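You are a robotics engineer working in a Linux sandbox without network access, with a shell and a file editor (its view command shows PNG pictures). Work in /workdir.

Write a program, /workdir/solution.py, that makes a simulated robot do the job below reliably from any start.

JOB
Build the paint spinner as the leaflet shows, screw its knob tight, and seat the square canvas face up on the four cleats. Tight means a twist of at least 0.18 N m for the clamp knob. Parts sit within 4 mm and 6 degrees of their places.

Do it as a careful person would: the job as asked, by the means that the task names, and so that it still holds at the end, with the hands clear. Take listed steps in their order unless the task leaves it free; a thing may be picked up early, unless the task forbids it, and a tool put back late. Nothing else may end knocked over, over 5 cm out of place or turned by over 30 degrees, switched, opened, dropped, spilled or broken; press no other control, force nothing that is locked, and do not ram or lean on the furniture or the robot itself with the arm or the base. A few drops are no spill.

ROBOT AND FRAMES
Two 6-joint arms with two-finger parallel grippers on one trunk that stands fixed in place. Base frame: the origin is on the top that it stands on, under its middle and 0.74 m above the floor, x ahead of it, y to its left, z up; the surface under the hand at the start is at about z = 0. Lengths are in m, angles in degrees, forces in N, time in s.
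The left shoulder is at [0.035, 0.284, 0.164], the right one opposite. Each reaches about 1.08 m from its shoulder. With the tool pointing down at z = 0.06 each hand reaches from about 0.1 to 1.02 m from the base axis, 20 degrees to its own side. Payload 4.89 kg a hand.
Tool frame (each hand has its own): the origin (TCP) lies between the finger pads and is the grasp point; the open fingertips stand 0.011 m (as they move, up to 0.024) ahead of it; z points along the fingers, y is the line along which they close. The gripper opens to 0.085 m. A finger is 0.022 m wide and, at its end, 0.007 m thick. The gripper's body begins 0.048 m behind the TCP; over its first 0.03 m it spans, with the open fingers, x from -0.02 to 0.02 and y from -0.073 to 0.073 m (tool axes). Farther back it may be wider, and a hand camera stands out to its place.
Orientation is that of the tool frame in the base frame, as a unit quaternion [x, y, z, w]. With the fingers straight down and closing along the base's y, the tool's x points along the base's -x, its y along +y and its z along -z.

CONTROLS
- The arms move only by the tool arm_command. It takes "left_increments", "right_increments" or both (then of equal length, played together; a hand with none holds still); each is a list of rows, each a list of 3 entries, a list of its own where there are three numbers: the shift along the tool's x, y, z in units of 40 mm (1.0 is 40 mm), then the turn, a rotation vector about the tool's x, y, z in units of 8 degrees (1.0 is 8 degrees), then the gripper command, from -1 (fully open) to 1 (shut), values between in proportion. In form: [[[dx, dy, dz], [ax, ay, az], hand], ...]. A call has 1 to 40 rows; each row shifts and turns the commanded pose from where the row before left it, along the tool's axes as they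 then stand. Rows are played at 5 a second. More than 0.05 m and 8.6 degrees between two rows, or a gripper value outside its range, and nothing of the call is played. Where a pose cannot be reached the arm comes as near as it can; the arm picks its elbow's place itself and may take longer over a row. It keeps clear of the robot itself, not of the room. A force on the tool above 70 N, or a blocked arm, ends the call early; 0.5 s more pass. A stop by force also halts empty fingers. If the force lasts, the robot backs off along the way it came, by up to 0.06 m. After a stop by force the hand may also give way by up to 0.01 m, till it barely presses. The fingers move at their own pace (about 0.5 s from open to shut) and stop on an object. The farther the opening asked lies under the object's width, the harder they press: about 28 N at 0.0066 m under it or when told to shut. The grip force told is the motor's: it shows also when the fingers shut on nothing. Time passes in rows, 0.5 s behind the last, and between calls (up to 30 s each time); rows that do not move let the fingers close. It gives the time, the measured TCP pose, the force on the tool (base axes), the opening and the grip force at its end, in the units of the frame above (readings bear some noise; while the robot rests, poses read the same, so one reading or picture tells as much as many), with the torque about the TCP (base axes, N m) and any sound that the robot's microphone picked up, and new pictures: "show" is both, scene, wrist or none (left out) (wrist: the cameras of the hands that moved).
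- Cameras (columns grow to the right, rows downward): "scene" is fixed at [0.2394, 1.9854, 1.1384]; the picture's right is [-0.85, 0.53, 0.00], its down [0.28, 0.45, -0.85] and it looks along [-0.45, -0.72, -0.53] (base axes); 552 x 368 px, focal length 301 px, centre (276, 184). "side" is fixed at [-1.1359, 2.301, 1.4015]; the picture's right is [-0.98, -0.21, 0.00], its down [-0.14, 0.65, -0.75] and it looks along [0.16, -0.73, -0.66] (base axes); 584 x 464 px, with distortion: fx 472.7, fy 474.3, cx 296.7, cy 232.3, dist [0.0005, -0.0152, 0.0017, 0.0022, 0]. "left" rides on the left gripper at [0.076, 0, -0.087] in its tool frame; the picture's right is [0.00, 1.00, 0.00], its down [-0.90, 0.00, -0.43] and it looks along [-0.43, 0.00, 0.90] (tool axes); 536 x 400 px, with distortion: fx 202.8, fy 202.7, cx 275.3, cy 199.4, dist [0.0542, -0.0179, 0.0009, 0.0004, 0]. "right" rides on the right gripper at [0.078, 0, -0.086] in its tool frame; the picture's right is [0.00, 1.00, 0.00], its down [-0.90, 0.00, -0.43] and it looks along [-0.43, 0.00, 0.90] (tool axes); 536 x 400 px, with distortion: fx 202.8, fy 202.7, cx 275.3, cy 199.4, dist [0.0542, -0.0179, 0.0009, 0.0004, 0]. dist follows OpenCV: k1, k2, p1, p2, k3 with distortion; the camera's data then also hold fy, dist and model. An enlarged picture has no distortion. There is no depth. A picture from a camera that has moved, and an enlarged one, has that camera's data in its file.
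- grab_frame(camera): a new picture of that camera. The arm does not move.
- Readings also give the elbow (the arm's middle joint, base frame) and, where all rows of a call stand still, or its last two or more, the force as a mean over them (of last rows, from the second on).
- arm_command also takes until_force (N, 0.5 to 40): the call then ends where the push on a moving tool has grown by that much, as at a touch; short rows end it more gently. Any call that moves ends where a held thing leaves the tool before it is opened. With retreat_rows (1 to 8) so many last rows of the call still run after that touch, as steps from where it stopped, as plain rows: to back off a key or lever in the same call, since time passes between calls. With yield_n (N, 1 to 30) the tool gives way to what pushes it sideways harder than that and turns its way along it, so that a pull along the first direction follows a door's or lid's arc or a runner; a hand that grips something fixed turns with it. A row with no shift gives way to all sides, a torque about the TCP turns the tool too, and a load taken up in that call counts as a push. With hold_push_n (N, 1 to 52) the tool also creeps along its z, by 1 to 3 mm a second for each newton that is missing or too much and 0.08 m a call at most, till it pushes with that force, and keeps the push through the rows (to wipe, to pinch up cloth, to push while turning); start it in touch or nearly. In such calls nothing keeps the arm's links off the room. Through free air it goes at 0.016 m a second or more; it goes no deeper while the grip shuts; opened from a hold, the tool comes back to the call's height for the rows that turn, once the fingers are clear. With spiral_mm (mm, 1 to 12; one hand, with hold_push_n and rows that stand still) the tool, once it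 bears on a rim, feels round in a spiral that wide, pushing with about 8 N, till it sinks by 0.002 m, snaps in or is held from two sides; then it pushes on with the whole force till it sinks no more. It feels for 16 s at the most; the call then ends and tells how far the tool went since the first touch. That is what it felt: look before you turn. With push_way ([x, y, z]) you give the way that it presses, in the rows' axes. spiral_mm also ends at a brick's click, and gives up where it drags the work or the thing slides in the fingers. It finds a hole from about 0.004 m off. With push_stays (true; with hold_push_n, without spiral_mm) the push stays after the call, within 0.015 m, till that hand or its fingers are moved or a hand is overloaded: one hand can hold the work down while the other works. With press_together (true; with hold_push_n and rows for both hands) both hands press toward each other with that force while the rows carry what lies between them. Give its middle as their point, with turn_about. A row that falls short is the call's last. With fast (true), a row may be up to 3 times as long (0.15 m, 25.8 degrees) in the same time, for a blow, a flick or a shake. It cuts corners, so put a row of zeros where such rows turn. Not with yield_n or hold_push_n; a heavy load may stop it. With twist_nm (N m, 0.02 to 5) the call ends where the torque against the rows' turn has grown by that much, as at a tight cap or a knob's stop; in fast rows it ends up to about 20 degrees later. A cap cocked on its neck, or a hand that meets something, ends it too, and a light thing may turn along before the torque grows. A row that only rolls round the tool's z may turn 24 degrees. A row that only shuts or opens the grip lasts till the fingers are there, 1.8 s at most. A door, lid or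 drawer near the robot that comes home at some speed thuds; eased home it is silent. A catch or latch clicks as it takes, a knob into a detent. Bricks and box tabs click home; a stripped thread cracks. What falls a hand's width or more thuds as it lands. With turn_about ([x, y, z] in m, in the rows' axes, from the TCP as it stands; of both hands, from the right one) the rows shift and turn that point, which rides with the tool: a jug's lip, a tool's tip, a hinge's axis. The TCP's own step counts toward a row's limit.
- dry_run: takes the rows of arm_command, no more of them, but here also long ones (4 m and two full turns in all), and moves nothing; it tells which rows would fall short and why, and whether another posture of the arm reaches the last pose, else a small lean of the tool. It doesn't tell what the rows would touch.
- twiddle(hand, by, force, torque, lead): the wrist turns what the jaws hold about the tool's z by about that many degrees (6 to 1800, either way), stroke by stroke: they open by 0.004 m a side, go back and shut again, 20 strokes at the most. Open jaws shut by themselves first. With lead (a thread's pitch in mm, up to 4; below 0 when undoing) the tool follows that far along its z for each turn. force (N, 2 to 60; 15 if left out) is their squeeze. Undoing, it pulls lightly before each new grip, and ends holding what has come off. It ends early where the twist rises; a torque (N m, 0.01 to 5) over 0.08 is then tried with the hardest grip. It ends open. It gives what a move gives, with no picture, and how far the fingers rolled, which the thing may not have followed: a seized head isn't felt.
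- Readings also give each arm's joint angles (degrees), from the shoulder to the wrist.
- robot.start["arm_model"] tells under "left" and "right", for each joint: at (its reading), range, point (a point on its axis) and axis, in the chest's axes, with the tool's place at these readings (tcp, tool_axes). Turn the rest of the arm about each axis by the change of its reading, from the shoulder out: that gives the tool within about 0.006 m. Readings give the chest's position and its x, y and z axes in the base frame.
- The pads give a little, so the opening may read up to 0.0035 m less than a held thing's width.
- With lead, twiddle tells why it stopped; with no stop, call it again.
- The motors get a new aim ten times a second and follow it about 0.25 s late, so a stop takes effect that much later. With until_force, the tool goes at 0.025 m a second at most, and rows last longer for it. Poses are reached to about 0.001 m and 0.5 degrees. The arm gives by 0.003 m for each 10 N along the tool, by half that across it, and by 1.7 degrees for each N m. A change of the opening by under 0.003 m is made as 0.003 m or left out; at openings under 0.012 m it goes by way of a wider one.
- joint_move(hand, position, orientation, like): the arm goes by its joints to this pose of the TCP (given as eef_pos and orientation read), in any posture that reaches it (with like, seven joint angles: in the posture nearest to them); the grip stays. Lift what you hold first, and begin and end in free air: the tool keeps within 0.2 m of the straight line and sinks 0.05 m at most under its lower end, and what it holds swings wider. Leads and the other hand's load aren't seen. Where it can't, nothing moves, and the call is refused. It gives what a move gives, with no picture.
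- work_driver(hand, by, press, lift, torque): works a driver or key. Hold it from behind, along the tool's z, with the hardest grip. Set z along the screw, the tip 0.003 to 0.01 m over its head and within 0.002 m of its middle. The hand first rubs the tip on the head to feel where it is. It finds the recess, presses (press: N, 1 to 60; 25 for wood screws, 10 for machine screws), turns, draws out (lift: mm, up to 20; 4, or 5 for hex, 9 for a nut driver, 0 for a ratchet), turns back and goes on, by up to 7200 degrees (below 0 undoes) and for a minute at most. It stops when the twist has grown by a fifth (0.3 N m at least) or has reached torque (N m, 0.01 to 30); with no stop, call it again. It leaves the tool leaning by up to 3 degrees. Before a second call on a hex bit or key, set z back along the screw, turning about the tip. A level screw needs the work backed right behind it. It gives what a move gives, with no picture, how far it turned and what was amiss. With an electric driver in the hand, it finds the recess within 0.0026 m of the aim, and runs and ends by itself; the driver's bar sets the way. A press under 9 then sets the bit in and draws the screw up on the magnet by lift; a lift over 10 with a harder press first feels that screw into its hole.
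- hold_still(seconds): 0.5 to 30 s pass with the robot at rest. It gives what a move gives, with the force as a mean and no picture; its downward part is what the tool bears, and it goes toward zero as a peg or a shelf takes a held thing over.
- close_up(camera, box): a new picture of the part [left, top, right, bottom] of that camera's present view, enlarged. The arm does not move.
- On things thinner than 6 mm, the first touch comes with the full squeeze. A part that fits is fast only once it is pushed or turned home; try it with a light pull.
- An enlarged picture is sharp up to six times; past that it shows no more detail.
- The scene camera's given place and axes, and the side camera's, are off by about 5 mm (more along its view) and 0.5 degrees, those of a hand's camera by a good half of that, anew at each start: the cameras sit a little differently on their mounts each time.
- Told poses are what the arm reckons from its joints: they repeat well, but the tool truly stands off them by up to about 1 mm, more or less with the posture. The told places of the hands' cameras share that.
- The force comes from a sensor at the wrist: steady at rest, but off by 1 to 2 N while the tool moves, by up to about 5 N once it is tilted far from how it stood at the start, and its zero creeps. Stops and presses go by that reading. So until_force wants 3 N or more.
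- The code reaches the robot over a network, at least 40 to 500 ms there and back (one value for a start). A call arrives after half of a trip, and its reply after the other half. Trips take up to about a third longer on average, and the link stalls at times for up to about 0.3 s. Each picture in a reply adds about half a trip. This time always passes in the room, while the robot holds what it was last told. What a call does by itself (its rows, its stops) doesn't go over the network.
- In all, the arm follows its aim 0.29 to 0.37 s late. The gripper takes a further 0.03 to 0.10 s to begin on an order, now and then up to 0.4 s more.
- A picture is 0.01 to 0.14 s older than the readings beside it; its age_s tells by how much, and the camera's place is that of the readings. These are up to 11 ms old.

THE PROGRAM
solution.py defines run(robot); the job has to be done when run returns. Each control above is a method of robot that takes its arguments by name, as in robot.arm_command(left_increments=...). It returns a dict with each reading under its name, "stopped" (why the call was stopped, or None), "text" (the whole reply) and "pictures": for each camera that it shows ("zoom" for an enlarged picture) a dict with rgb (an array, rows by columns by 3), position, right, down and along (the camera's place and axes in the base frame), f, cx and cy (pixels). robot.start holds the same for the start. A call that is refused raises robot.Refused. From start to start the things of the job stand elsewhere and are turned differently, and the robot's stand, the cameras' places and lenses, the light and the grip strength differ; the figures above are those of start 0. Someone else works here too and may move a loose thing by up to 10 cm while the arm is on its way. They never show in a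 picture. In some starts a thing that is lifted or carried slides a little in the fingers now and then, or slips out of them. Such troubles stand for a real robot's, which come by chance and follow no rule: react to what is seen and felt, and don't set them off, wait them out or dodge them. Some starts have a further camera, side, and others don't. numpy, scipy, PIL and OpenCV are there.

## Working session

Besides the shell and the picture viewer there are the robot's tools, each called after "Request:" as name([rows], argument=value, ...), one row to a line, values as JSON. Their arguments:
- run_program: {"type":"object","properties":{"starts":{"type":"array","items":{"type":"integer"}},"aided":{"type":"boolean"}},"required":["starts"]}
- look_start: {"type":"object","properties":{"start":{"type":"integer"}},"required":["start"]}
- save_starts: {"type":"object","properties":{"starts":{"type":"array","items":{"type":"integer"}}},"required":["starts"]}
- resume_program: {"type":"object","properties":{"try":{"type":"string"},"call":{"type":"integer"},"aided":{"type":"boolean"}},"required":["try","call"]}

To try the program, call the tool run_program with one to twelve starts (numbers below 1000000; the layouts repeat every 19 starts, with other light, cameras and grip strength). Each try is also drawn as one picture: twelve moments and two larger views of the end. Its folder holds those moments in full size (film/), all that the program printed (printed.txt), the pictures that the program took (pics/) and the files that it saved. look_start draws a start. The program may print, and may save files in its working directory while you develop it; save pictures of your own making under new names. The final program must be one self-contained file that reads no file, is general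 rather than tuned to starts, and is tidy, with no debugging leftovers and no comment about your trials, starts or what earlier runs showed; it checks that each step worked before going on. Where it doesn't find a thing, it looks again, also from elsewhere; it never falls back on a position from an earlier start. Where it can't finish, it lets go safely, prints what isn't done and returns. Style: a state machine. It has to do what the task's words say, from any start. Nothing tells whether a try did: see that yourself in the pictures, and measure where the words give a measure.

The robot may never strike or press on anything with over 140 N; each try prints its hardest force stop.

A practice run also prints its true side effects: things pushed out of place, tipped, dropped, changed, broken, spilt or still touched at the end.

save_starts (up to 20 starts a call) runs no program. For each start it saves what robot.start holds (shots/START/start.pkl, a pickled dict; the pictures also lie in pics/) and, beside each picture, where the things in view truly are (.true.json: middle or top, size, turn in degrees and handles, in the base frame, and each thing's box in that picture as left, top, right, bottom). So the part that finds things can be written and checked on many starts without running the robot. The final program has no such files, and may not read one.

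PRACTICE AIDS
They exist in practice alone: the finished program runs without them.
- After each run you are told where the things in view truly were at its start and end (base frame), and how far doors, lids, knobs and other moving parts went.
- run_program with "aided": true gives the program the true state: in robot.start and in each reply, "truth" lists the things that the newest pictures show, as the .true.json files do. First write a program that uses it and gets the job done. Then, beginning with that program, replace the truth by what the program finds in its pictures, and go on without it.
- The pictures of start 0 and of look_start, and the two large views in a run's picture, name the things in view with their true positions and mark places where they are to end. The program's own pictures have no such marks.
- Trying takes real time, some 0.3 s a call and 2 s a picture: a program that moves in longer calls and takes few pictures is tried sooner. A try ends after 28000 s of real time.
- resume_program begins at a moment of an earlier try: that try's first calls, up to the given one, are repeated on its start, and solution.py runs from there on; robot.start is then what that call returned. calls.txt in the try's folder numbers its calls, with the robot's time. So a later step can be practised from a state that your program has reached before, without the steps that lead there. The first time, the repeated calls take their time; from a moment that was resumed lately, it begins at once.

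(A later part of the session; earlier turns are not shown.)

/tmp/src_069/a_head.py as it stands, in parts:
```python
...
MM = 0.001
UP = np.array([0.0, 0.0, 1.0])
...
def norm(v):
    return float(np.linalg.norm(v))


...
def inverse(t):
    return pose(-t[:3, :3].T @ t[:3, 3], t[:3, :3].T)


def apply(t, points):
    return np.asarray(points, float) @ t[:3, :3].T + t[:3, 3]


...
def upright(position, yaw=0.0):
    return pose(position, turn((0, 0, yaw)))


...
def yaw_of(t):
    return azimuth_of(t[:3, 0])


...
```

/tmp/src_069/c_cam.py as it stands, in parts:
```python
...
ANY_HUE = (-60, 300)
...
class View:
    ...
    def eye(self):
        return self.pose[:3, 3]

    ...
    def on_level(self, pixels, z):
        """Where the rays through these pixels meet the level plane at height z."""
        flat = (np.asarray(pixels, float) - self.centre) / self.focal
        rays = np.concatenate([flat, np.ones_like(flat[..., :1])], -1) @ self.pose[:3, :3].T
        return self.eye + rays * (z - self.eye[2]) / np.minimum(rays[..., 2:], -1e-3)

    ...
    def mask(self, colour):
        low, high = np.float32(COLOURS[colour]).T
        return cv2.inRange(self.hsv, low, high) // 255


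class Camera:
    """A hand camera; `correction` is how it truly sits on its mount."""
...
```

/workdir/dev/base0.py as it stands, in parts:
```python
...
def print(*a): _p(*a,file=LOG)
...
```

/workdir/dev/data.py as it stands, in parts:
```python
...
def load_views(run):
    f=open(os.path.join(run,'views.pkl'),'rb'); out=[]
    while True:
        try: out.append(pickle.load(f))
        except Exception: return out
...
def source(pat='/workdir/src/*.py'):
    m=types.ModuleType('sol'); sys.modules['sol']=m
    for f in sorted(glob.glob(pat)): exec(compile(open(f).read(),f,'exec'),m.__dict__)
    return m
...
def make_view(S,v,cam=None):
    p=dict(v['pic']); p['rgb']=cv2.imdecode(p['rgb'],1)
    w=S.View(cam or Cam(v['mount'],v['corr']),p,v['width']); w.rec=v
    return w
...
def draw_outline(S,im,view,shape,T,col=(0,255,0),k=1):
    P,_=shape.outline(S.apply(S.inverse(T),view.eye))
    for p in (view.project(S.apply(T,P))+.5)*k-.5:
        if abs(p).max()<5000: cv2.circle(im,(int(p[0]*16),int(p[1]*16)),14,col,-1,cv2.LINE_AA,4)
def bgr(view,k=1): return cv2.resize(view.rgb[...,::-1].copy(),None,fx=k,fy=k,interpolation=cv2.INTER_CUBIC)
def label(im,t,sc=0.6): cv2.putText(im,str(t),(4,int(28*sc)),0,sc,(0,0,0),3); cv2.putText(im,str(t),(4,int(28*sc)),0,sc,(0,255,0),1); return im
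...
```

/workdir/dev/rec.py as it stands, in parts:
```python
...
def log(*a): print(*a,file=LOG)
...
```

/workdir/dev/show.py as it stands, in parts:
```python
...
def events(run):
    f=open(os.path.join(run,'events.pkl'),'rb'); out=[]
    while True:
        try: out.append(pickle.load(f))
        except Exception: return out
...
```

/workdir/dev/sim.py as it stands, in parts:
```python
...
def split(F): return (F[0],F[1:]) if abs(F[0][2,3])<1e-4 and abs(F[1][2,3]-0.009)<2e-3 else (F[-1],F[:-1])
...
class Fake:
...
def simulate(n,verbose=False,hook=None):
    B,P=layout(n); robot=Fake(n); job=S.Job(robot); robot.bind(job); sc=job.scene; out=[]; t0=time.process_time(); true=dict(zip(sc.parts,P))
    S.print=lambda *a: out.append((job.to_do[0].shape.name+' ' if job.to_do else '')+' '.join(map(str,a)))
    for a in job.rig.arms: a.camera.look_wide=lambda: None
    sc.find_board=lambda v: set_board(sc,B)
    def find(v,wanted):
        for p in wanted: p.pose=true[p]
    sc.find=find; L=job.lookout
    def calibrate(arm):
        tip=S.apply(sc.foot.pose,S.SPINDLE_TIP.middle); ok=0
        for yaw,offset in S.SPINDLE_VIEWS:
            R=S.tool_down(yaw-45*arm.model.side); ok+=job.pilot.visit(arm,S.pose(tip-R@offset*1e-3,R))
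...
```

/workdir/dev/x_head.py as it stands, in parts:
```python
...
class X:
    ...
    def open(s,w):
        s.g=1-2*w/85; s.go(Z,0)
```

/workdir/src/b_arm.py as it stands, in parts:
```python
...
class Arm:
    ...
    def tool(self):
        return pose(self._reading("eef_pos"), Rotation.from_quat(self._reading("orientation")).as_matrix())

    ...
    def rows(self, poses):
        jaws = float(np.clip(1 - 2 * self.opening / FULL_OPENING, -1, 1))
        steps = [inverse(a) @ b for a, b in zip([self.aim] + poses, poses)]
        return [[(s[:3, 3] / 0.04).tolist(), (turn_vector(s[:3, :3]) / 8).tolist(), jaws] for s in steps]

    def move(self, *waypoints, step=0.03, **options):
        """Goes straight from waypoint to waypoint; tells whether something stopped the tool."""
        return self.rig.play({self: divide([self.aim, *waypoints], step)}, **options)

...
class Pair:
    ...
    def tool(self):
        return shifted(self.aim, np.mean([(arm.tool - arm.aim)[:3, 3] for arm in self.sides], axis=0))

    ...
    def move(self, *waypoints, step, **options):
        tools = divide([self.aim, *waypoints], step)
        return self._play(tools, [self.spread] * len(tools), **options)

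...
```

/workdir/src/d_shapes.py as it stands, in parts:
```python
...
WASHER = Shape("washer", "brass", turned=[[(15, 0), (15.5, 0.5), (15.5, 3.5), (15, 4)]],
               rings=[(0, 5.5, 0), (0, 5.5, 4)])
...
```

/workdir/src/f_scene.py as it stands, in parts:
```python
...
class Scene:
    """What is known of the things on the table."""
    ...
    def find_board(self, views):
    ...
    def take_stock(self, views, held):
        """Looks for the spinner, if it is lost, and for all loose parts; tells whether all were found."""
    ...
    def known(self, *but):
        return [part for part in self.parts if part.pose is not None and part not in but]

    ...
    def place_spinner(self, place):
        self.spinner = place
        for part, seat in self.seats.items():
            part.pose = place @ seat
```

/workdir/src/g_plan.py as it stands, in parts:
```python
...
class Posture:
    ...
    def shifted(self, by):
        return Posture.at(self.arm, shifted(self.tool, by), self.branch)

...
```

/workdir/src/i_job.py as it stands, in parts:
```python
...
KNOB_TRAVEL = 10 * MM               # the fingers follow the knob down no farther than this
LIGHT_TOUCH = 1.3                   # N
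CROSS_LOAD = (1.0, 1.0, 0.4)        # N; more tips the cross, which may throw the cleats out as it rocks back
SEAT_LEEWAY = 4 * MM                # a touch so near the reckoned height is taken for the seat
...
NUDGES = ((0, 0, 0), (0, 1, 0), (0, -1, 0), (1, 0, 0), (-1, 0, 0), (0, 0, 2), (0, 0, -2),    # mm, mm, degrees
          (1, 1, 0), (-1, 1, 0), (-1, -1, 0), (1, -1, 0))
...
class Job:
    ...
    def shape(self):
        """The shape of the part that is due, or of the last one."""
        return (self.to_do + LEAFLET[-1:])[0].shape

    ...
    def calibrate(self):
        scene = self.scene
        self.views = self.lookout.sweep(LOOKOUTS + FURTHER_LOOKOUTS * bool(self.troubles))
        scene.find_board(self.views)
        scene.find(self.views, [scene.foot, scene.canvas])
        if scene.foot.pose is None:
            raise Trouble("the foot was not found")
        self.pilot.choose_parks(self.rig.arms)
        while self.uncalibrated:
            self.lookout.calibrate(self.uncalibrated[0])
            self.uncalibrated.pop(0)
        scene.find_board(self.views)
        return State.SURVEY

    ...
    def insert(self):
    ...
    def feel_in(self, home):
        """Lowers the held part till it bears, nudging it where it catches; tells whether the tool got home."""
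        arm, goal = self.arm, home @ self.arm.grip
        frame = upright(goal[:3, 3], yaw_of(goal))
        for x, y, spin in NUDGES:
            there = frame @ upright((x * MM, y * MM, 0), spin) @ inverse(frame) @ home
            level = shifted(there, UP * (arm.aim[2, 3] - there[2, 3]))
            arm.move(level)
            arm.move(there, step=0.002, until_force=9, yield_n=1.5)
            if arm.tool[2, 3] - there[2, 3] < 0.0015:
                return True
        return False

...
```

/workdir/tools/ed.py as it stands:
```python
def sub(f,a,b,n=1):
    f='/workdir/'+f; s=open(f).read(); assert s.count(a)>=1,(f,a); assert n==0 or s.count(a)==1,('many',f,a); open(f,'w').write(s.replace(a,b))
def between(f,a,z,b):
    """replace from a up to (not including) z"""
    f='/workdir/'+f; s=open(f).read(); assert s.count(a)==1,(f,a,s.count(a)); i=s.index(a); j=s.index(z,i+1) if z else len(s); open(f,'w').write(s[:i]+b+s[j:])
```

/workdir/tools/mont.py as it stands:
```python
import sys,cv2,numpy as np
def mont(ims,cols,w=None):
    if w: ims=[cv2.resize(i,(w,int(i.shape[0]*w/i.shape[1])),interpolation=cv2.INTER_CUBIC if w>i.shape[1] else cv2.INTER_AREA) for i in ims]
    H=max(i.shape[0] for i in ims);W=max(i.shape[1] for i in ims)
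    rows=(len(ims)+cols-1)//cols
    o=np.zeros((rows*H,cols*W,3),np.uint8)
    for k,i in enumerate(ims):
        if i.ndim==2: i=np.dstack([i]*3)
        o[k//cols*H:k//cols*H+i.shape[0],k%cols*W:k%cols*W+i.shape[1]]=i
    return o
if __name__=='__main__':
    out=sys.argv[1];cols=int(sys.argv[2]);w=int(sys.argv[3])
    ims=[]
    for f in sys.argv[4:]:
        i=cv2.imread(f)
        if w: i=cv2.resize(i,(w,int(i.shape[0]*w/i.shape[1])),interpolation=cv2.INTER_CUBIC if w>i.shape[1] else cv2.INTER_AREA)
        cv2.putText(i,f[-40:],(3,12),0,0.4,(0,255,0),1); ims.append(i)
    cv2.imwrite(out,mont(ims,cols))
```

```bash
cd /workdir && export OMP_NUM_THREADS=1 OPENBLAS_NUM_THREADS=1 && cat > dev/t_board0.py <<'E'
import sys,time; sys.path.insert(0,'/workdir/dev')
from show import *
S=source()
for run in sorted(glob.glob('/workdir/runs/070_*')+glob.glob('/workdir/runs/069_*')+glob.glob('/workdir/runs/054_*')+glob.glob('/workdir/runs/042_*')):
    if not os.path.isdir(run): continue
    B=[e['before']['board'] for e in events(run) if e['kind']=='SURVEY'][0]
    print(run[-2:],int(run[-2:])%19,(B[:2,3]*1e3).round().astype(int),round(S.yaw_of(B),1),end=' | ')
run='/workdir/runs/070_start66'; R=load_views(run); ims=[]
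B=[e['before']['board'] for e in events(run) if e['kind']=='SURVEY'][0]
for i in range(8):
    v=make_view(S,R[i]); im=bgr(v); m=v.mask('wood')>0; im[m]=(im[m]*.6+np.array([0,100,0])).astype('uint8'); draw_outline(S,im,v,S.BOARD,B,(255,0,255)); ims.append(label(im,str(i)))
cv2.imwrite('/tmp/m.png',mont(ims,4,380))
E
python3 dev/t_board0.py; grep -n "wood" src/*.py; sed -n '/^class View/,/^class Camera/p' src/c_cam.py | sed -n '/def hsv/,/def rings/p'; sed -n 1,14p src/c_cam.py
```

```text
19 0 [355 -36] 0.1 | 20 1 [356 -35] 0.2 | 21 2 [356  65] -0.0 | 22 3 [305  15] 0.2 | 23 4 [355  66] 0.1 | 24 5 [305  16] 0.0 | 25 6 [345  64] 0.1 | 26 7 [305  15] 0.1 | 27 8 [354  66] 0.1 | 28 9 [305  65] 0.0 | 29 10 [355  16] 0.2 | 30 11 [301 -73] 0.3 | 31 12 [344 -15] 0.7 | 32 13 [355  65] -0.1 | 33 14 [355 -35] 0.0 | 34 15 [305  66] 0.1 | 35 16 [356  16] 0.1 | 36 17 [355 -34] 0.1 | 37 18 [355 -34] -0.0 | 38 0 [355 -35] 0.0 | 39 1 [356 -35] 0.2 | 40 2 [356  65] -0.0 | 41 3 [305  15] 0.1 | 42 4 [354  66] 0.1 | 43 5 [306  14] 0.0 | 44 6 [344  66] 0.0 | 45 7 [305  15] -0.0 | 46 8 [355  66] 0.1 | 47 9 [305  65] 0.1 | 48 10 [356  16] -0.1 | 49 11 [300 -70] 0.3 | 50 12 [343 -15] 0.6 | 51 13 [355  65] -0.1 | 52 14 [355 -34] 0.1 | 53 15 [305  65] 0.1 | 54 16 [355  16] -0.0 | 55 17 [355 -34] -0.0 | 56 18 [355 -34] -0.0 | 57 0 [356 -34] 0.1 | 58 1 [355 -34] -0.0 | 59 2 [355  66] -0.1 | 60 3 [305  15] 0.0 | 61 4 [355  65] -0.1 | 62 5 [305  15] 0.1 | 63 6 [344  64] 0.1 | 64 7 [306  16] -0.0 | 65 8 [355  65] 0.0 | 66 9 [305 -92] 0.1 | src/c_cam.py:8:    "wood": ((24, 43), (0.29, 0.6), (0.2, 1)), "brass": ((33, 65), (0.27, 1), (0.12, 1)),
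src/f_scene.py:130:        wood = np.uint8(sum(sample(view.mask("wood"), view.project(grid)) for view in views) > 0)
src/f_scene.py:131:        wood = cv2.morphologyEx(wood, cv2.MORPH_CLOSE, np.ones((3, 3)))
src/f_scene.py:132:        wood = cv2.morphologyEx(wood, cv2.MORPH_OPEN, np.ones((9, 9)))
src/f_scene.py:137:            cover = cv2.filter2D(np.float32(wood), -1, kernel / kernel.sum(), borderType=cv2.BORDER_CONSTANT)
    def hsv(self):
        hsv = cv2.cvtColor(cv2.GaussianBlur(np.float32(self.rgb) / 255, (0, 0), 0.9), cv2.COLOR_RGB2HSV)
        hsv[..., 0] = (hsv[..., 0] + 60) % 360 - 60
        return hsv

    def rings(self):

# ----------------------------------------------------------------------------------------- cameras

ANY_HUE = (-60, 300)
COLOURS = {                         # ranges of hue, saturation and value
    "red": ((-20, 18), (0.47, 1), (0.1, 1)), "teal": ((135, 196), (0.2, 1), (0.08, 1)),
    "blue": ((198, 228), (0.16, 0.7), (0.1, 0.65)), "yellow": ((39, 62), (0.6, 1), (0.3, 1)),
    "wood": ((24, 43), (0.29, 0.6), (0.2, 1)), "brass": ((33, 65), (0.27, 1), (0.12, 1)),
    "white": (ANY_HUE, (0, 0.28), (0.4, 1)), "grey": (ANY_HUE, (0, 0.3), (0.2, 1)),
    "black": (ANY_HUE, (0, 0.36), (0, 0.58))}


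def contrast(rgb, blur):
    """How brightness and colour change across and down a picture, in units of its own grain."""
```

View /tmp/m.png

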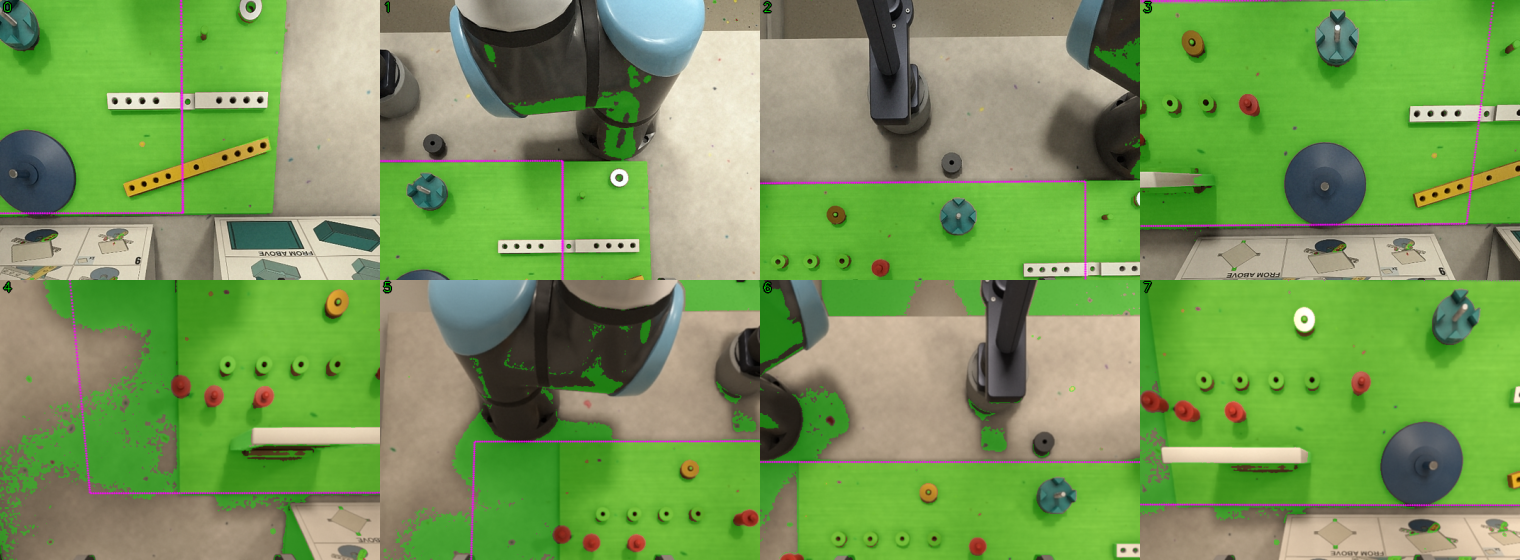

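```bash
cd /workdir && sed -n 28,125p src/c_cam.py; sed -n '/^def merit/,$p' src/e_fit.py; grep -n "def make_view" -A12 dev/data.py; grep -n 'Shape("' src/d_shapes.py | cut -c1-60 | head -14
```

```text
def told_pose(picture):
    axes = np.column_stack([picture["right"], picture["down"], picture["along"]])
    return pose(picture["position"], Rotation.from_matrix(axes).as_matrix())


class View:
    """An enlarged, undistorted picture of a hand camera, with the hand's state when it was taken."""

    def __init__(self, camera, picture, opening, load=()):
        self.camera = camera
        self.rgb = np.ascontiguousarray(picture["rgb"], np.uint8)
        self.focal, self.centre = picture["f"], np.array([picture["cx"], picture["cy"]]) - 0.5
        self.told = told_pose(picture)
        self.tool = self.told @ inverse(camera.mount)
        self.fingers = fingers_at(self.tool, opening - 1.5 * MM)
        self.load = list(load)
        self._slopes = {}

    @property
    def pose(self):
        return self.told @ self.camera.correction

    @property
    def eye(self):
        return self.pose[:3, 3]

    def project(self, points):
        local = apply(inverse(self.pose), points)
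        return self.centre + self.focal * local[..., :2] / np.maximum(local[..., 2:], 1e-4)

    def on_level(self, pixels, z):
        """Where the rays through these pixels meet the level plane at height z."""
        flat = (np.asarray(pixels, float) - self.centre) / self.focal
        rays = np.concatenate([flat, np.ones_like(flat[..., :1])], -1) @ self.pose[:3, :3].T
        return self.eye + rays * (z - self.eye[2]) / np.minimum(rays[..., 2:], -1e-3)

    def inside(self, pixels, border=2):
        size = np.array(self.rgb.shape[1::-1])
        return np.all((pixels > border) & (pixels < size - 1 - border), axis=-1)

    def pixel_size(self, point):
        return max(apply(inverse(self.pose), point)[2], 0.03) / self.focal

    def slopes(self, blur):
        level = int(np.clip(round(2 * np.log2(blur)), 0, 5))
        if level not in self._slopes:
            self._slopes[level] = contrast(self.rgb, 2 ** (level / 2))
        return self._slopes[level]

    def hsv(self):
        hsv = cv2.cvtColor(cv2.GaussianBlur(np.float32(self.rgb) / 255, (0, 0), 0.9), cv2.COLOR_RGB2HSV)
        hsv[..., 0] = (hsv[..., 0] + 60) % 360 - 60
        return hsv

    def rings(self):
        return ring_hints(self)

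    def mask(self, colour):
        low, high = np.float32(COLOURS[colour]).T
        return cv2.inRange(self.hsv, low, high) // 255


class Camera:
    """A hand camera; `correction` is how it truly sits on its mount."""

    def __init__(self, arm, picture):
        self.arm = arm
        self.mount = inverse(arm.tool) @ told_pose(picture)
        self.correction = np.eye(4)
        self.size = np.array(picture["rgb"].shape[1::-1])
        self.focal, self.centre = picture["f"], np.array([picture["cx"], picture["cy"]])
        self.radial = np.asarray(picture.get("dist", (0, 0)))[:2]

    def _enlarge(self, middle, share):
        half = self.size * np.clip(share, 1 / 6, 0.98) / 2
        middle = np.clip(middle, half, self.size - half)
        box = [int(round(v)) for v in (*(middle - half), *(middle + half))]
        arm = self.arm
        picture = arm.rig.call("close_up", camera=arm.name, box=box)["pictures"]["zoom"]
        return View(self, picture, arm.width, [Thing(arm.load.shape, arm.load.pose)] if arm.load else ())

    def look_at(self, points, margin=0.008):
        """A view that just takes in these points and a margin around them."""
        local = apply(inverse(self.arm.tool @ self.mount @ self.correction), np.atleast_2d(points))
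        depth = np.maximum(local[:, 2:], 0.03)
        flat = local[:, :2] / depth
        r2 = np.minimum((flat ** 2).sum(1, keepdims=True), 2.5)
        pixels = self.centre + self.focal * flat * (1 + self.radial[0] * r2 + self.radial[1] * r2 ** 2)
        pad = self.focal * margin / depth
        low, high = np.clip((pixels - pad).min(0), 0, self.size), np.clip((pixels + pad).max(0), 0, self.size)
        return self._enlarge((low + high) / 2, ((high - low) / self.size).max())

    def look_wide(self):
        """A view of the widest stretch that the fingers leave free."""
        return self._enlarge(np.array([self.centre[0], 0]), 0.58)

def merit(view, shape, fit, screens=()):
    """How well a fit is borne out (0 to 1): by its edges, its colour, and how much of it shows."""
    area = silhouette(view, Thing(shape, fit.pose))
    for screen in (view.fingers, *screens):
        area[silhouette(view, screen) > 0] = 0
    coloured = (area & view.mask(shape.colour)).sum() / max(area.sum(), 1)
    shown = fit.count / max(len(shape.outline(apply(inverse(fit.pose), view.eye))[0]), 1)
    return fit.share * min(1.0, coloured / 0.55) * min(1.0, shown / 0.6)
22:def make_view(S,v,cam=None):
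23-    p=dict(v['pic']); p['rgb']=cv2.imdecode(p['rgb'],1)
24-    w=S.View(cam or Cam(v['mount'],v['corr']),p,v['width']); w.rec=v
25-    return w
26-sys.path.insert(0,'/workdir/tools')
27-from mont import mont
28-def draw_solids(S,im,view,shape,T,col=(0,255,0),k=1):
29-    for so in shape.solids:
30-        P=S.apply(T,so.skin(0.02)); P=P[S.apply(S.inverse(view.pose),P)[:,2]>0.01]
31-        if len(P)>2: cv2.polylines(im,[cv2.convexHull(((view.project(P)+.5)*k*16-8).astype(np.int32))],True,col,1,cv2.LINE_AA,4)
32-def draw_outline(S,im,view,shape,T,col=(0,255,0),k=1):
33-    P,_=shape.outline(S.apply(S.inverse(T),view.eye))
34-    for p in (view.project(S.apply(T,P))+.5)*k-.5:
144:FOOT = Shape("foot", "blue", turned=[[(67.5, 0), (67.5, 
146:SPINDLE_TIP = Shape("spindle", turned=[[(6, 54.5), (4.5,
147:BEARING = Shape("bearing", "grey", turned=[[(15.9, 0), (
151:HUB = Shape("hub", "teal", symmetry=90, rings=[(0, 7.5, 
156:HOLE = Shape("hole", bulk=[block((-6, 6), (-6, 6), (10, 
157:WASHER = Shape("washer", "brass", turned=[[(15, 0), (15.
159:KNOB = Shape("knob", "black", turned=[[(9, 0), (9, 4.6)]
160:CLEAT = Shape("cleat", "red", turned=[[(2.6, 0), (3.95, 
162:CANVAS = Shape("canvas", "white", symmetry=90, rounded=T
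165:FRAME = Shape("inner rim of the frame", blocks=[block((-
170:BUSHES = Shape("bushes", bulk=[lathe([(12.5, 9), (12.5, 
171:BOARD = Shape("board", blocks=[block((-165, 165), (-410,
174:LEAFLETS = Shape("leaflets", bulk=[prism([(168, 0), (168
175:ROOM = Shape("room", bulk=[block((-450, 400), (-800, 900
```

```bash
cd /workdir && export OMP_NUM_THREADS=1 OPENBLAS_NUM_THREADS=1 && cat > dev/t_cast.py <<'E'
import sys,time; sys.path.insert(0,'/workdir/dev')
from show import *
S=source(); rows=[]; C={}
for run in sorted(sum((glob.glob('/workdir/runs/%s_*'%r) for r in('070','069','054','042')),[])):
    if not os.path.isdir(run): continue
    n=int(run.split('start')[1]); sn=[e['before'] for e in events(run) if e['kind']=='PLAN'][0]; R=load_views(run)[:8]; R=[r for r in R if r['tag']=='sweep']; C[n]=(sn,R)
    B=sn['board'] if n!=66 else S.upright((.305,.065,0))
    for h in('left','right'):
        V=[make_view(S,r) for r in R if r['hand']==h]; px=[];off=[];tab=[]
        for v in V:
            g=np.dstack(np.meshgrid(np.arange(0,v.rgb.shape[1],6),np.arange(0,v.rgb.shape[0],6))).reshape(-1,2); P=v.on_level(g,0); L=S.apply(S.inverse(B),P)
            px.append(cv2.blur(v.rgb,(5,5))[g[:,1],g[:,0]]); off.append((np.abs(L[:,:2])-(.165,.41)).max(1)); tab.append((L[:,0]>-.38)&(L[:,0]<.1)&(abs(L[:,1])<.7))
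        px=np.vstack(px)+.5; off=np.concatenate(off); tab=np.concatenate(tab)&(off>.03); tab&=px[:,1]>np.median(px[tab,1])
        f=lambda m: np.r_[np.median(px[m]/px[m][:,1:2],0)[[0,2]],np.median(px[m,1])]
        rows.append(np.r_[n,h=='right',f(tab),f(off<-.02)])
pickle.dump(C,open('/workdir/dev/sweeps.pkl','wb'))
A=np.array(rows); np.set_printoptions(precision=3,suppress=True,linewidth=150)
print('tab r/g b/g g, wood r/g b/g g'); print(A.mean(0)[2:],A.std(0)[2:],A.min(0)[2:],A.max(0)[2:],sep='\n'); q=A[:,5:]/A[:,2:5]; print('wood/table',q.mean(0),q.std(0),q.min(0),q.max(0))
o=np.argsort(A[:,3]/A[:,2]); print(A[o[:4]],A[o[-4:]],sep='\n')
E
python3 dev/t_cast.py
```

```text
tab r/g b/g g, wood r/g b/g g
[  1.048   0.911 167.74    1.202   0.707 133.615]
[ 0.031  0.032 21.315  0.036  0.027 10.566]
[  0.98    0.817 129.5     1.124   0.626 100.5  ]
[  1.122   0.98  223.5     1.293   0.765 158.5  ]
wood/table [1.146 0.775 0.804] [0.003 0.004 0.072] [1.14  0.765 0.666] [1.157 0.784 0.92 ]
[[ 43.      0.      1.122   0.817 171.5     1.293   0.626 132.5  ]
 [ 66.      1.      1.119   0.853 153.5     1.28    0.661 137.5  ]
 [ 42.      1.      1.101   0.854 156.5     1.256   0.661 137.5  ]
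 [ 65.      0.      1.088   0.846 190.5     1.249   0.647 134.5  ]]
[[ 60.      0.      0.993   0.957 185.5     1.132   0.751 133.5  ]
 [ 25.      0.      1.004   0.968 223.5     1.15    0.755 156.5  ]
 [ 44.      0.      0.981   0.957 181.5     1.124   0.747 145.5  ]
 [ 29.      1.      0.98    0.98  144.5     1.126   0.765 129.5  ]]
```

```bash
cd /workdir && export OMP_NUM_THREADS=1 OPENBLAS_NUM_THREADS=1 && cat > /tmp/e.py <<'E'
from ed import *
f='src/c_cam.py'
sub(f,'''    "black": (ANY_HUE, (0, 0.36), (0, 0.58))}
''','''    "black": (ANY_HUE, (0, 0.36), (0, 0.58))}
BACKDROPS = np.log([(1.048, 0.911), (1.202, 0.707)])    # red and blue against green, of the table and of the board
''')
sub(f,'''        hsv = cv2.cvtColor(cv2.GaussianBlur(np.float32(self.rgb) / 255, (0, 0), 0.9), cv2.COLOR_RGB2HSV)
''','''        balanced = np.float32(np.minimum(self.rgb * self.camera.gains / 255, 1))
        hsv = cv2.cvtColor(cv2.GaussianBlur(balanced, (0, 0), 0.9), cv2.COLOR_RGB2HSV)
''')
sub(f,'''    """A hand camera; `correction` is how it truly sits on its mount."""''','''    """A hand camera; `correction` is how it truly sits on its mount, and `gains` undo its colour cast."""''')
sub(f,'''        self.correction = np.eye(4)
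        self.size''','''        self.correction, self.gains = np.eye(4), np.ones(3)
        self.size''')
sub(f,'''    def _enlarge(self, middle, share):''','''    def balance(self, views):
        """Sets the gains so that the table and the board show in their own colours in its wide views."""
        casts = np.array(list(itertools.product(np.linspace(-0.2, 0.2, 41), repeat=2)))
        support = np.ones((len(BACKDROPS), len(casts)))
        for view in views:
            if view.camera is self:
                levels = np.log(cv2.blur(view.rgb, (8, 8))[::12, ::12].reshape(-1, 3) + 0.5)
                tints = levels[:, ::2] - levels[:, 1:2]
                support += [np.exp(-(cdist(casts + backdrop, tints) / 0.03) ** 2).sum(1) for backdrop in BACKDROPS]
        odds = np.sqrt(support).sum(0) * np.exp(-(casts ** 2).sum(1) / 0.2)
        self.gains = np.insert(np.exp(-casts[odds.argmax()]), 1, 1)

    def _enlarge(self, middle, share):''')
sub('src/i_job.py','''bool(self.troubles))
        scene.find_board''','''bool(self.troubles))
        for arm in self.rig.arms:
            arm.camera.balance(self.views)
        scene.find_board''')
E
PYTHONPATH=tools python3 /tmp/e.py; grep -n "class Cam" -A3 dev/data.py; grep -n "find_board\|sweep" dev/sim.py dev/resume.py | cut -c1-200
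cat > dev/t_wb.py <<'E'
"""python3 dev/t_wb.py part(0|1) sigma: whole first survey on the recorded sweeps, with an extra random cast and gain"""
import sys,time; sys.path.insert(0,'/workdir/dev')
from show import *
S=source(); cv2.setNumThreads(1); C=pickle.load(open('/workdir/dev/sweeps.pkl','rb')); k,sg=int(sys.argv[1]),float(sys.argv[2]); bad=0; N=0
for n,(sn,R) in list(C.items())[k::2]:
    if n==66: sn=C[47][0]
    rng=np.random.default_rng(n); cams={}; V=[]; G={}
    for r in R:
        h=r['hand']
        if h not in cams:
            c=cams[h]=S.Camera.__new__(S.Camera); c.mount=r['mount']; c.correction=sn['arms'][h]['corr']; G[h]=np.exp(rng.normal(0,sg,3)+rng.normal(0,2*sg))
        v=make_view(S,r,cams[h]); v.rgb=np.where(v.rgb>252,255,np.clip(v.rgb*G[h]+.5,0,255)).astype('uint8'); V.append(v)
    t=time.time()
    for c in cams.values(): c.balance(V)
    t=time.time()-t; sc=S.Scene(); sc.find_board(V); sc.find(V,[sc.foot,sc.canvas]); out=[]; N+=1
    if S.norm((sc.board.pose-sn['board'])[:2,3])>.004: out.append('board')
    if sc.foot.pose is None: out.append('foot')
    sc.place_spinner(sn['spinner']); sc.take_stock(V,[])
    for p,T in zip(sc.parts,sn['poses']):
        if T is None: continue
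        d=min([S.norm(q.middle-S.apply(T,p.shape.middle)) for q in sc.known() if q.shape is p.shape]+[9])
        if d>.006: out.append('%s %.0f'%(p.name,d*1e3))
    if out or n in(43,66): print(n,out,[c.gains.round(2).tolist() for c in cams.values()],[g.round(2).tolist() for g in G.values()] if sg else '','%.1fs'%t,flush=True)
    bad+=bool(out)
print('bad',bad,'of',N)
E
(timeout 560 python3 dev/t_wb.py 0 0 > /tmp/a0 2>&1 & timeout 560 python3 dev/t_wb.py 1 0 > /tmp/a1 2>&1; wait); cat /tmp/a0 /tmp/a1
```

```text
20:class Cam:
21-    def __init__(s,mount,corr): s.mount=mount; s.correction=corr
22-def make_view(S,v,cam=None):
23-    p=dict(v['pic']); p['rgb']=cv2.imdecode(p['rgb'],1)
dev/sim.py:61:    sc.find_board=lambda v: set_board(sc,B)
43 [] [[0.93, 1.0, 1.12], [1.0, 1.0, 1.0]]  0.2s
bad 0 of 24
66 ['board', 'bearing 11', 'hub 9', 'lower arm 12', 'upper arm 14', 'knob 10', 'cleat 9', 'cleat 6', 'cleat 7'] [[1.0, 1.0, 1.03], [0.93, 1.0, 1.07]]  0.2s
bad 1 of 24
```

```bash
cd /workdir && export OMP_NUM_THREADS=1 OPENBLAS_NUM_THREADS=1 && sed -i "s/    if n==66: sn=C\[47\]\[0\]/    if n==66: sn=dict(C[47][0],arms=sn['arms'])/" dev/t_wb.py && sed -i 's/s.mount=mount; s.correction=corr/s.mount=mount; s.correction=corr; s.gains=np.ones(3)/' dev/data.py && sed -i 's/a.camera.look_wide=lambda: None/a.camera.look_wide=lambda: None; a.camera.balance=lambda v: None/' dev/sim.py
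(timeout 570 python3 dev/t_wb.py 0 0.04 > /tmp/a0 2>&1 & timeout 570 python3 dev/t_wb.py 1 0.04 > /tmp/a1 2>&1; wait); cat /tmp/a0 /tmp/a1
```

```text
43 [] [[0.95, 1.0, 1.17], [1.12, 1.0, 1.04]] [[0.94, 0.96, 0.91], [0.94, 1.06, 1.02]] 0.2s
bad 0 of 24
66 [] [[0.96, 1.0, 1.03], [0.92, 1.0, 0.99]] [[0.94, 0.9, 0.9], [1.04, 1.03, 1.12]] 0.2s
bad 0 of 24
```

```bash
cd /workdir && for s in 55 62 63 64; do echo == $s; grep -B4 -A7 "^TROUBLE \(check\|insert\)" runs/070_start$s/log.txt | cut -c1-130 | head -40;  grep -B3 "^TROUBLE grasp" runs/070_start$s/log.txt | cut -c1-130; grep -B1 "^TROUBLE appr" runs/070_start$s/log.txt | cut -c1-130; done | grep -v "^--"
```

```text
== 55
  #86 arm_com right {'until_force': 9, 'yield_n': 1.5} [0.4428, -0.056, 0.0822] F [0.8, 2.6, -0.9] w 0.0576  
CHECK hub #88 t203 cpu24
    locate v32 sh 0.99  foot [437.9 -60.1  37. ] t0 y140 
    is_seated v33 sh 0.43 False hub None 
TROUBLE check the hub does not sit in its place
RECOVER hub #90 t203 cpu24
AUDIT hub #90 t203 cpu24
    locate v34 sh 0.83  foot [437.  -59.8  37. ] t0 y140 
    is_seated v35 sh 0.54 True hub [437.4 -59.8  72.6] t0 y141 
PLAN lower arm #93 t208 cpu25
    plan left  cost 0.1+0.0 lean 0/0 w 22 [ 18.   1. 142. 143.  90. -72.] [ 39.  28.  92. 120.  90.  -1.]
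APPROACH lower arm #93 t208 cpu25
== 62
    inspect v32 sh 0.58 True lower arm [294.7 280.7  15. ] t0 y90 
GRASP lower arm #93 t181 cpu22
  #96 arm_com right {'until_force': 5} [0.2951, 0.238, 0.0348] F [0.1, 0.2, -0.3] w 0.0405  
TROUBLE grasp the fingers did not close on the lower arm as they should
    inspect v34 sh 0.77 False lower arm [227.9 244.3  15. ] t0 y89 
TROUBLE approach the lower arm is not where it was
== 63
    inspect v67 sh 0.87 True cleat [ 383.2 -147.9   33. ] t0 y-0 
GRASP cleat #227 t613 cpu33
  #230 arm_com right {'until_force': 5} [0.3786, -0.1484, 0.0591] F [0.5, -0.1, 1.0] w 0.0374  
TROUBLE grasp the fingers did not close on the cleat as they should
    inspect v69 sh 0.81 False cleat [354.7 -69.6  19. ] t80 y-70 
TROUBLE approach the cleat is not where it was
    inspect v85 sh 0.86 True cleat [226.6  66.7  20.3] t81 y-49 
TROUBLE approach the cleat lies otherwise than it seemed to
== 64
  #166 arm_com left {'until_force': 9, 'yield_n': 1.5} [0.2699, 0.016, 0.1113] F [-1.7, -2.8, 24.7] w 0.0285  
  #168 arm_com left {'until_force': 9, 'yield_n': 1.5} [0.2697, 0.0161, 0.1112] F [-0.5, -2.2, 31.9] w 0.0285  
  #170 arm_com left {'until_force': 9, 'yield_n': 1.5} [0.2702, 0.0155, 0.111] F [-3.2, 4.0, 41.0] w 0.0285  
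  #172 arm_com left {'until_force': 9, 'yield_n': 1.5} [0.2704, 0.0156, 0.1109] F [-5.9, 2.1, 46.1] w 0.0285  
TROUBLE insert the washer did not go onto its seat
RECOVER washer #174 t292 cpu28
  #175 hold_st right {'seconds': 1.0} [0.2351, -0.5556, 0.6568] F [0.1, -0.1, -0.2] w 0.0324  
CARRY washer #175 t294 cpu28
    gauge v50 sh 0.90  washer [269.3  17.6 159.7] t1 y50 d [ 0.3  0.2 -0.3] r [0.  0.4 0. ] w 28.5
SET_ASIDE washer #176 t294 cpu28
  #178 arm_com left {'until_force': 4} [0.1954, -0.1638, 0.0347] F [0.1, 0.7, 1.0] w 0.0285 TOUCH 
RECOVER washer #180 t306 cpu28
    inspect v20 sh 0.81 True bearing [124.6 295.6   9.6] t17 y0 
TROUBLE approach the bearing lies otherwise than it seemed to
    inspect v88 sh 0.64 False cleat [ 425.1 -229.7   20. ] t79 y-53 
TROUBLE approach the cleat is not where it was
```

```bash
cd /workdir && awk '/^PLAN washer/{f=1} f{print} /^TROUBLE insert/{exit}' runs/070_start64/log.txt | sed "s/arm_com left {'until_force': 9, 'yield_n': 1.5}//" | cut -c1-140; for r in runs/070_start* runs/069_start*; do [ -d $r ] && awk -v r=$r '/^INSERT/{n=0;p=$2} /until_force.: 9/{n++; l=$0} /^CHECK|^TROUBLE insert/{if(n>1){sub(/.*F /,"",l); print r,p,n,l}; n=0}' $r/log.txt; done; OMP_NUM_THREADS=1 python3 dev/show.py 70_64:47,48,49,50 4x380
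```

```text
PLAN washer #134 t236 cpu26
    plan left  cost 0.8+0.0 lean 0/0 w 31 [ 64.  27. 105. 132.  90. -48.] [ 45.   3. 124. 127.  90. -17.]
APPROACH washer #134 t236 cpu27
    inspect v46 sh 0.88 True washer [ 195.8 -164.9   19. ] t0 y-0 
GRASP washer #138 t246 cpu27
  #142 arm_com left {'until_force': 5} [0.1961, -0.1649, 0.0386] F [-0.4, 0.3, 0.8] w 0.0492  
  #144 arm_com left {'until_force': 12} [0.196, -0.1649, 0.075] F [0.0, 0.3, 0.3] w 0.0288  
CARRY washer #144 t257 cpu27
    gauge v47 sh 0.93  washer [ 196.4 -165.    55.2] t0 y-0 d [ 0.2  0.7 -0. ] r [-0.2  0.2  0. ] w 28.8
INSERT washer #146 t261 cpu27
    locate v48 sh 0.73  hub [270.5  16.2  72.7] t0 y140 
    gauge v49 sh 0.92  washer [270.1  16.8 166.5] t1 y50 d [-0.5  0.2 -3.6] r [ 0.2 -0.7  0. ] w 28.5
  #152  [0.2699, 0.016, 0.1112] F [-0.6, 2.1, 7.8] w 0.0285  
  #154  [0.2698, 0.0158, 0.1112] F [0.0, 2.7, 13.3] w 0.0285  
  #156  [0.2701, 0.0154, 0.1113] F [-1.3, 4.0, 21.0] w 0.0285  
  #158  [0.27, 0.016, 0.1115] F [0.0, 0.6, 2.1] w 0.0285 TOUCH 
  #160  [0.2693, 0.0154, 0.1113] F [-0.4, 1.3, 7.8] w 0.0285  
  #162  [0.2697, 0.0155, 0.1113] F [-1.1, -0.5, 12.8] w 0.0285  
  #164  [0.2697, 0.0157, 0.1112] F [-1.6, 0.9, 20.7] w 0.0285  
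  #166  [0.2699, 0.016, 0.1113] F [-1.7, -2.8, 24.7] w 0.0285  
  #168  [0.2697, 0.0161, 0.1112] F [-0.5, -2.2, 31.9] w 0.0285  
  #170  [0.2702, 0.0155, 0.111] F [-3.2, 4.0, 41.0] w 0.0285  
  #172  [0.2704, 0.0156, 0.1109] F [-5.9, 2.1, 46.1] w 0.0285  
TROUBLE insert the washer did not go onto its seat
runs/070_start55 upper 2 [-0.3, -0.8, 8.5] w 0.022  
runs/070_start58 upper 4 [1.1, 1.1, 9.7] w 0.022  
runs/070_start59 upper 2 [-0.8, -0.6, -0.3] w 0.0218  
runs/070_start61 bearing 2 [3.4, 0.0, 0.2] w 0.0295  
runs/070_start62 upper 3 [0.8, -0.7, -0.6] w 0.022  
runs/070_start64 upper 3 [-0.2, 0.5, 1.1] w 0.0219  
runs/070_start64 washer 11 [-5.9, 2.1, 46.1] w 0.0285  
runs/069_start43 knob 2 [-1.1, 1.4, 0.1] w 0.0324 TOUCH 
runs/069_start44 upper 2 [-0.1, 0.6, -0.1] w 0.022  
runs/069_start46 upper 3 [0.4, -0.6, 0.0] w 0.022  
runs/069_start47 upper 2 [1.8, -0.4, 7.3] w 0.0221  
runs/069_start49 upper 2 [0.8, 0.0, 6.9] w 0.0218  
runs/069_start51 upper 3 [2.1, -1.3, 7.3] w 0.0221  
runs/069_start52 upper 2 [0.5, -1.6, -0.1] w 0.0221  
runs/069_start54 lower 2 [-0.7, 0.8, 6.9] w 0.0221  
```

View /tmp/m.png

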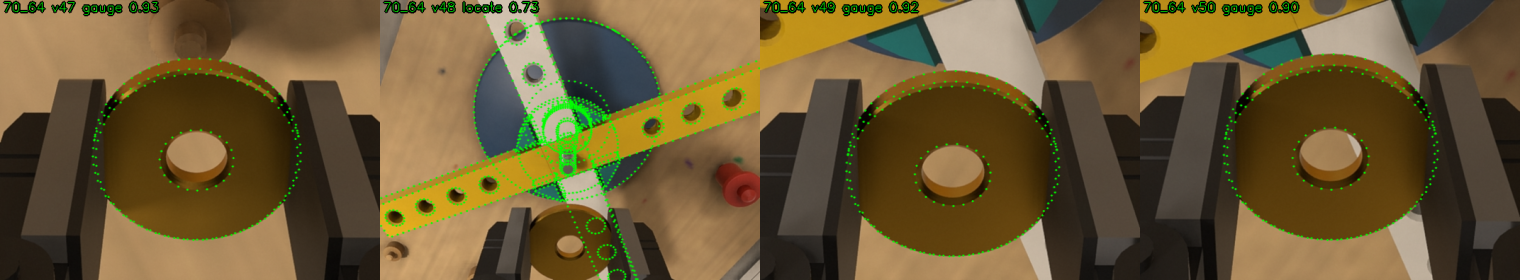

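```bash
cd /workdir && cat > /tmp/e.py <<'E'
from ed import *
f='src/i_job.py'
sub(f,'''        frame = upright(goal[:3, 3], yaw_of(goal))
        for x, y, spin in NUDGES:
            there = frame @ upright((x * MM, y * MM, 0), spin) @ inverse(frame) @ home
            level = shifted(there, UP * (arm.aim[2, 3] - there[2, 3]))
            arm.move(level)
            arm.move(there, step=0.002, until_force=9, yield_n=1.5)
            if arm.tool[2, 3] - there[2, 3] < 0.0015:
''','''        frame, free = upright(goal[:3, 3], yaw_of(goal)), arm.force
        leeway = 0.005 if self.part.shape is WASHER else 0.0015      # the washer slides down the rest by itself
        for x, y, spin in NUDGES:
            there = frame @ upright((x * MM, y * MM, 0), spin) @ inverse(frame) @ home
            relief = ARM_GIVE * max((arm.force - free)[2] - FIRM_PUSH, 0)
            arm.move(shifted(there, UP * (arm.aim[2, 3] + relief - there[2, 3])))
            arm.aim = shifted(arm.aim, -relief * UP)    # that only eased the push, and the tool stayed
            arm.move(there, step=0.002, until_force=FIRM_PUSH, yield_n=1.5)
            if arm.tool[2, 3] - there[2, 3] < leeway:
''')
sub(f,'''LIGHT_TOUCH = 1.3                   # N
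''','''LIGHT_TOUCH, FIRM_PUSH = 1.3, 9     # N
ARM_GIVE = 0.3 * MM                 # for each newton along the tool
''')
E
PYTHONPATH=tools python3 /tmp/e.py; python3 - <<'E'
import glob,re,collections
D=collections.defaultdict(list)
for f in glob.glob('/workdir/runs/0[67][09]_start*/log.txt')+glob.glob('/workdir/runs/054_start*/log.txt'):
    for l in open(f):
        m=re.match(r'\s+(is_seated|locate|gauge|inspect) v(\d+) sh ([\d.]+) (True|False|EXC)? ?(\w+)',l)
        if m: D[m[1],m[5]].append((float(m[3]),f.split('/')[-2].replace('start','').lstrip('0')+':'+m[2]))
for k in sorted(D):
    L=sorted(D[k]); print(k,len(L),'med',L[len(L)//2][0],[x for x in L[:3] if x[0]<.56])
E
OMP_NUM_THREADS=1 python3 dev/show.py 70_55:31,33,35,37 4x380
```

```text
('gauge', 'bearing') 71 med 0.84 []
('gauge', 'canvas') 33 med 0.88 []
('gauge', 'cleat') 289 med 0.85 []
('gauge', 'hub') 73 med 0.77 [(0.43, '70_55:31'), (0.45, '70_55:28')]
('gauge', 'knob') 70 med 0.86 []
('gauge', 'lower') 72 med 0.75 [(0.45, '70_64:37'), (0.53, '69_44:36'), (0.54, '70_63:36')]
('gauge', 'upper') 70 med 0.76 []
('gauge', 'washer') 75 med 0.92 []
('inspect', 'bearing') 55 med 0.8 [(0.45, '70_66:101'), (0.49, '70_66:24'), (0.49, '70_66:44')]
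('inspect', 'canvas') 39 med 0.95 []
('inspect', 'cleat') 160 med 0.86 []
('inspect', 'hub') 38 med 0.77 [(0.12, '54_38:27'), (0.48, '54_36:39'), (0.48, '70_55:26')]
('inspect', 'knob') 36 med 0.82 [(0.03, '54_37:53')]
('inspect', 'lower') 51 med 0.66 [(0.46, '54_41:37'), (0.47, '54_35:33'), (0.48, '54_33:33')]
('inspect', 'upper') 39 med 0.73 []
('inspect', 'washer') 40 med 0.86 []
('is_seated', 'bearing') 36 med 0.9 [(0.36, '54_36:23')]
('is_seated', 'canvas') 81 med 0.89 [(0.09, '54_32:214'), (0.12, '54_32:358'), (0.13, '54_32:310')]
('is_seated', 'cleat') 405 med 0.82 [(0.04, '54_35:125'), (0.04, '54_35:280'), (0.04, '54_35:396')]
('is_seated', 'hub') 36 med 0.77 [(0.43, '70_55:33'), (0.54, '70_55:35')]
('is_seated', 'knob') 70 med 0.79 []
('is_seated', 'lower') 38 med 0.78 [(0.07, '69_43:35'), (0.1, '69_47:46'), (0.13, '69_48:34')]
('is_seated', 'upper') 37 med 0.76 [(0.06, '54_41:54'), (0.11, '54_36:53')]
('is_seated', 'washer') 35 med 0.81 []
('locate', 'foot') 148 med 0.72 [(0.0, '54_34:28'), (0.0, '54_34:39'), (0.0, '54_34:50')]
('locate', 'hub') 812 med 0.69 [(0.44, '54_36:144'), (0.47, '54_38:67'), (0.48, '70_57:57')]
```

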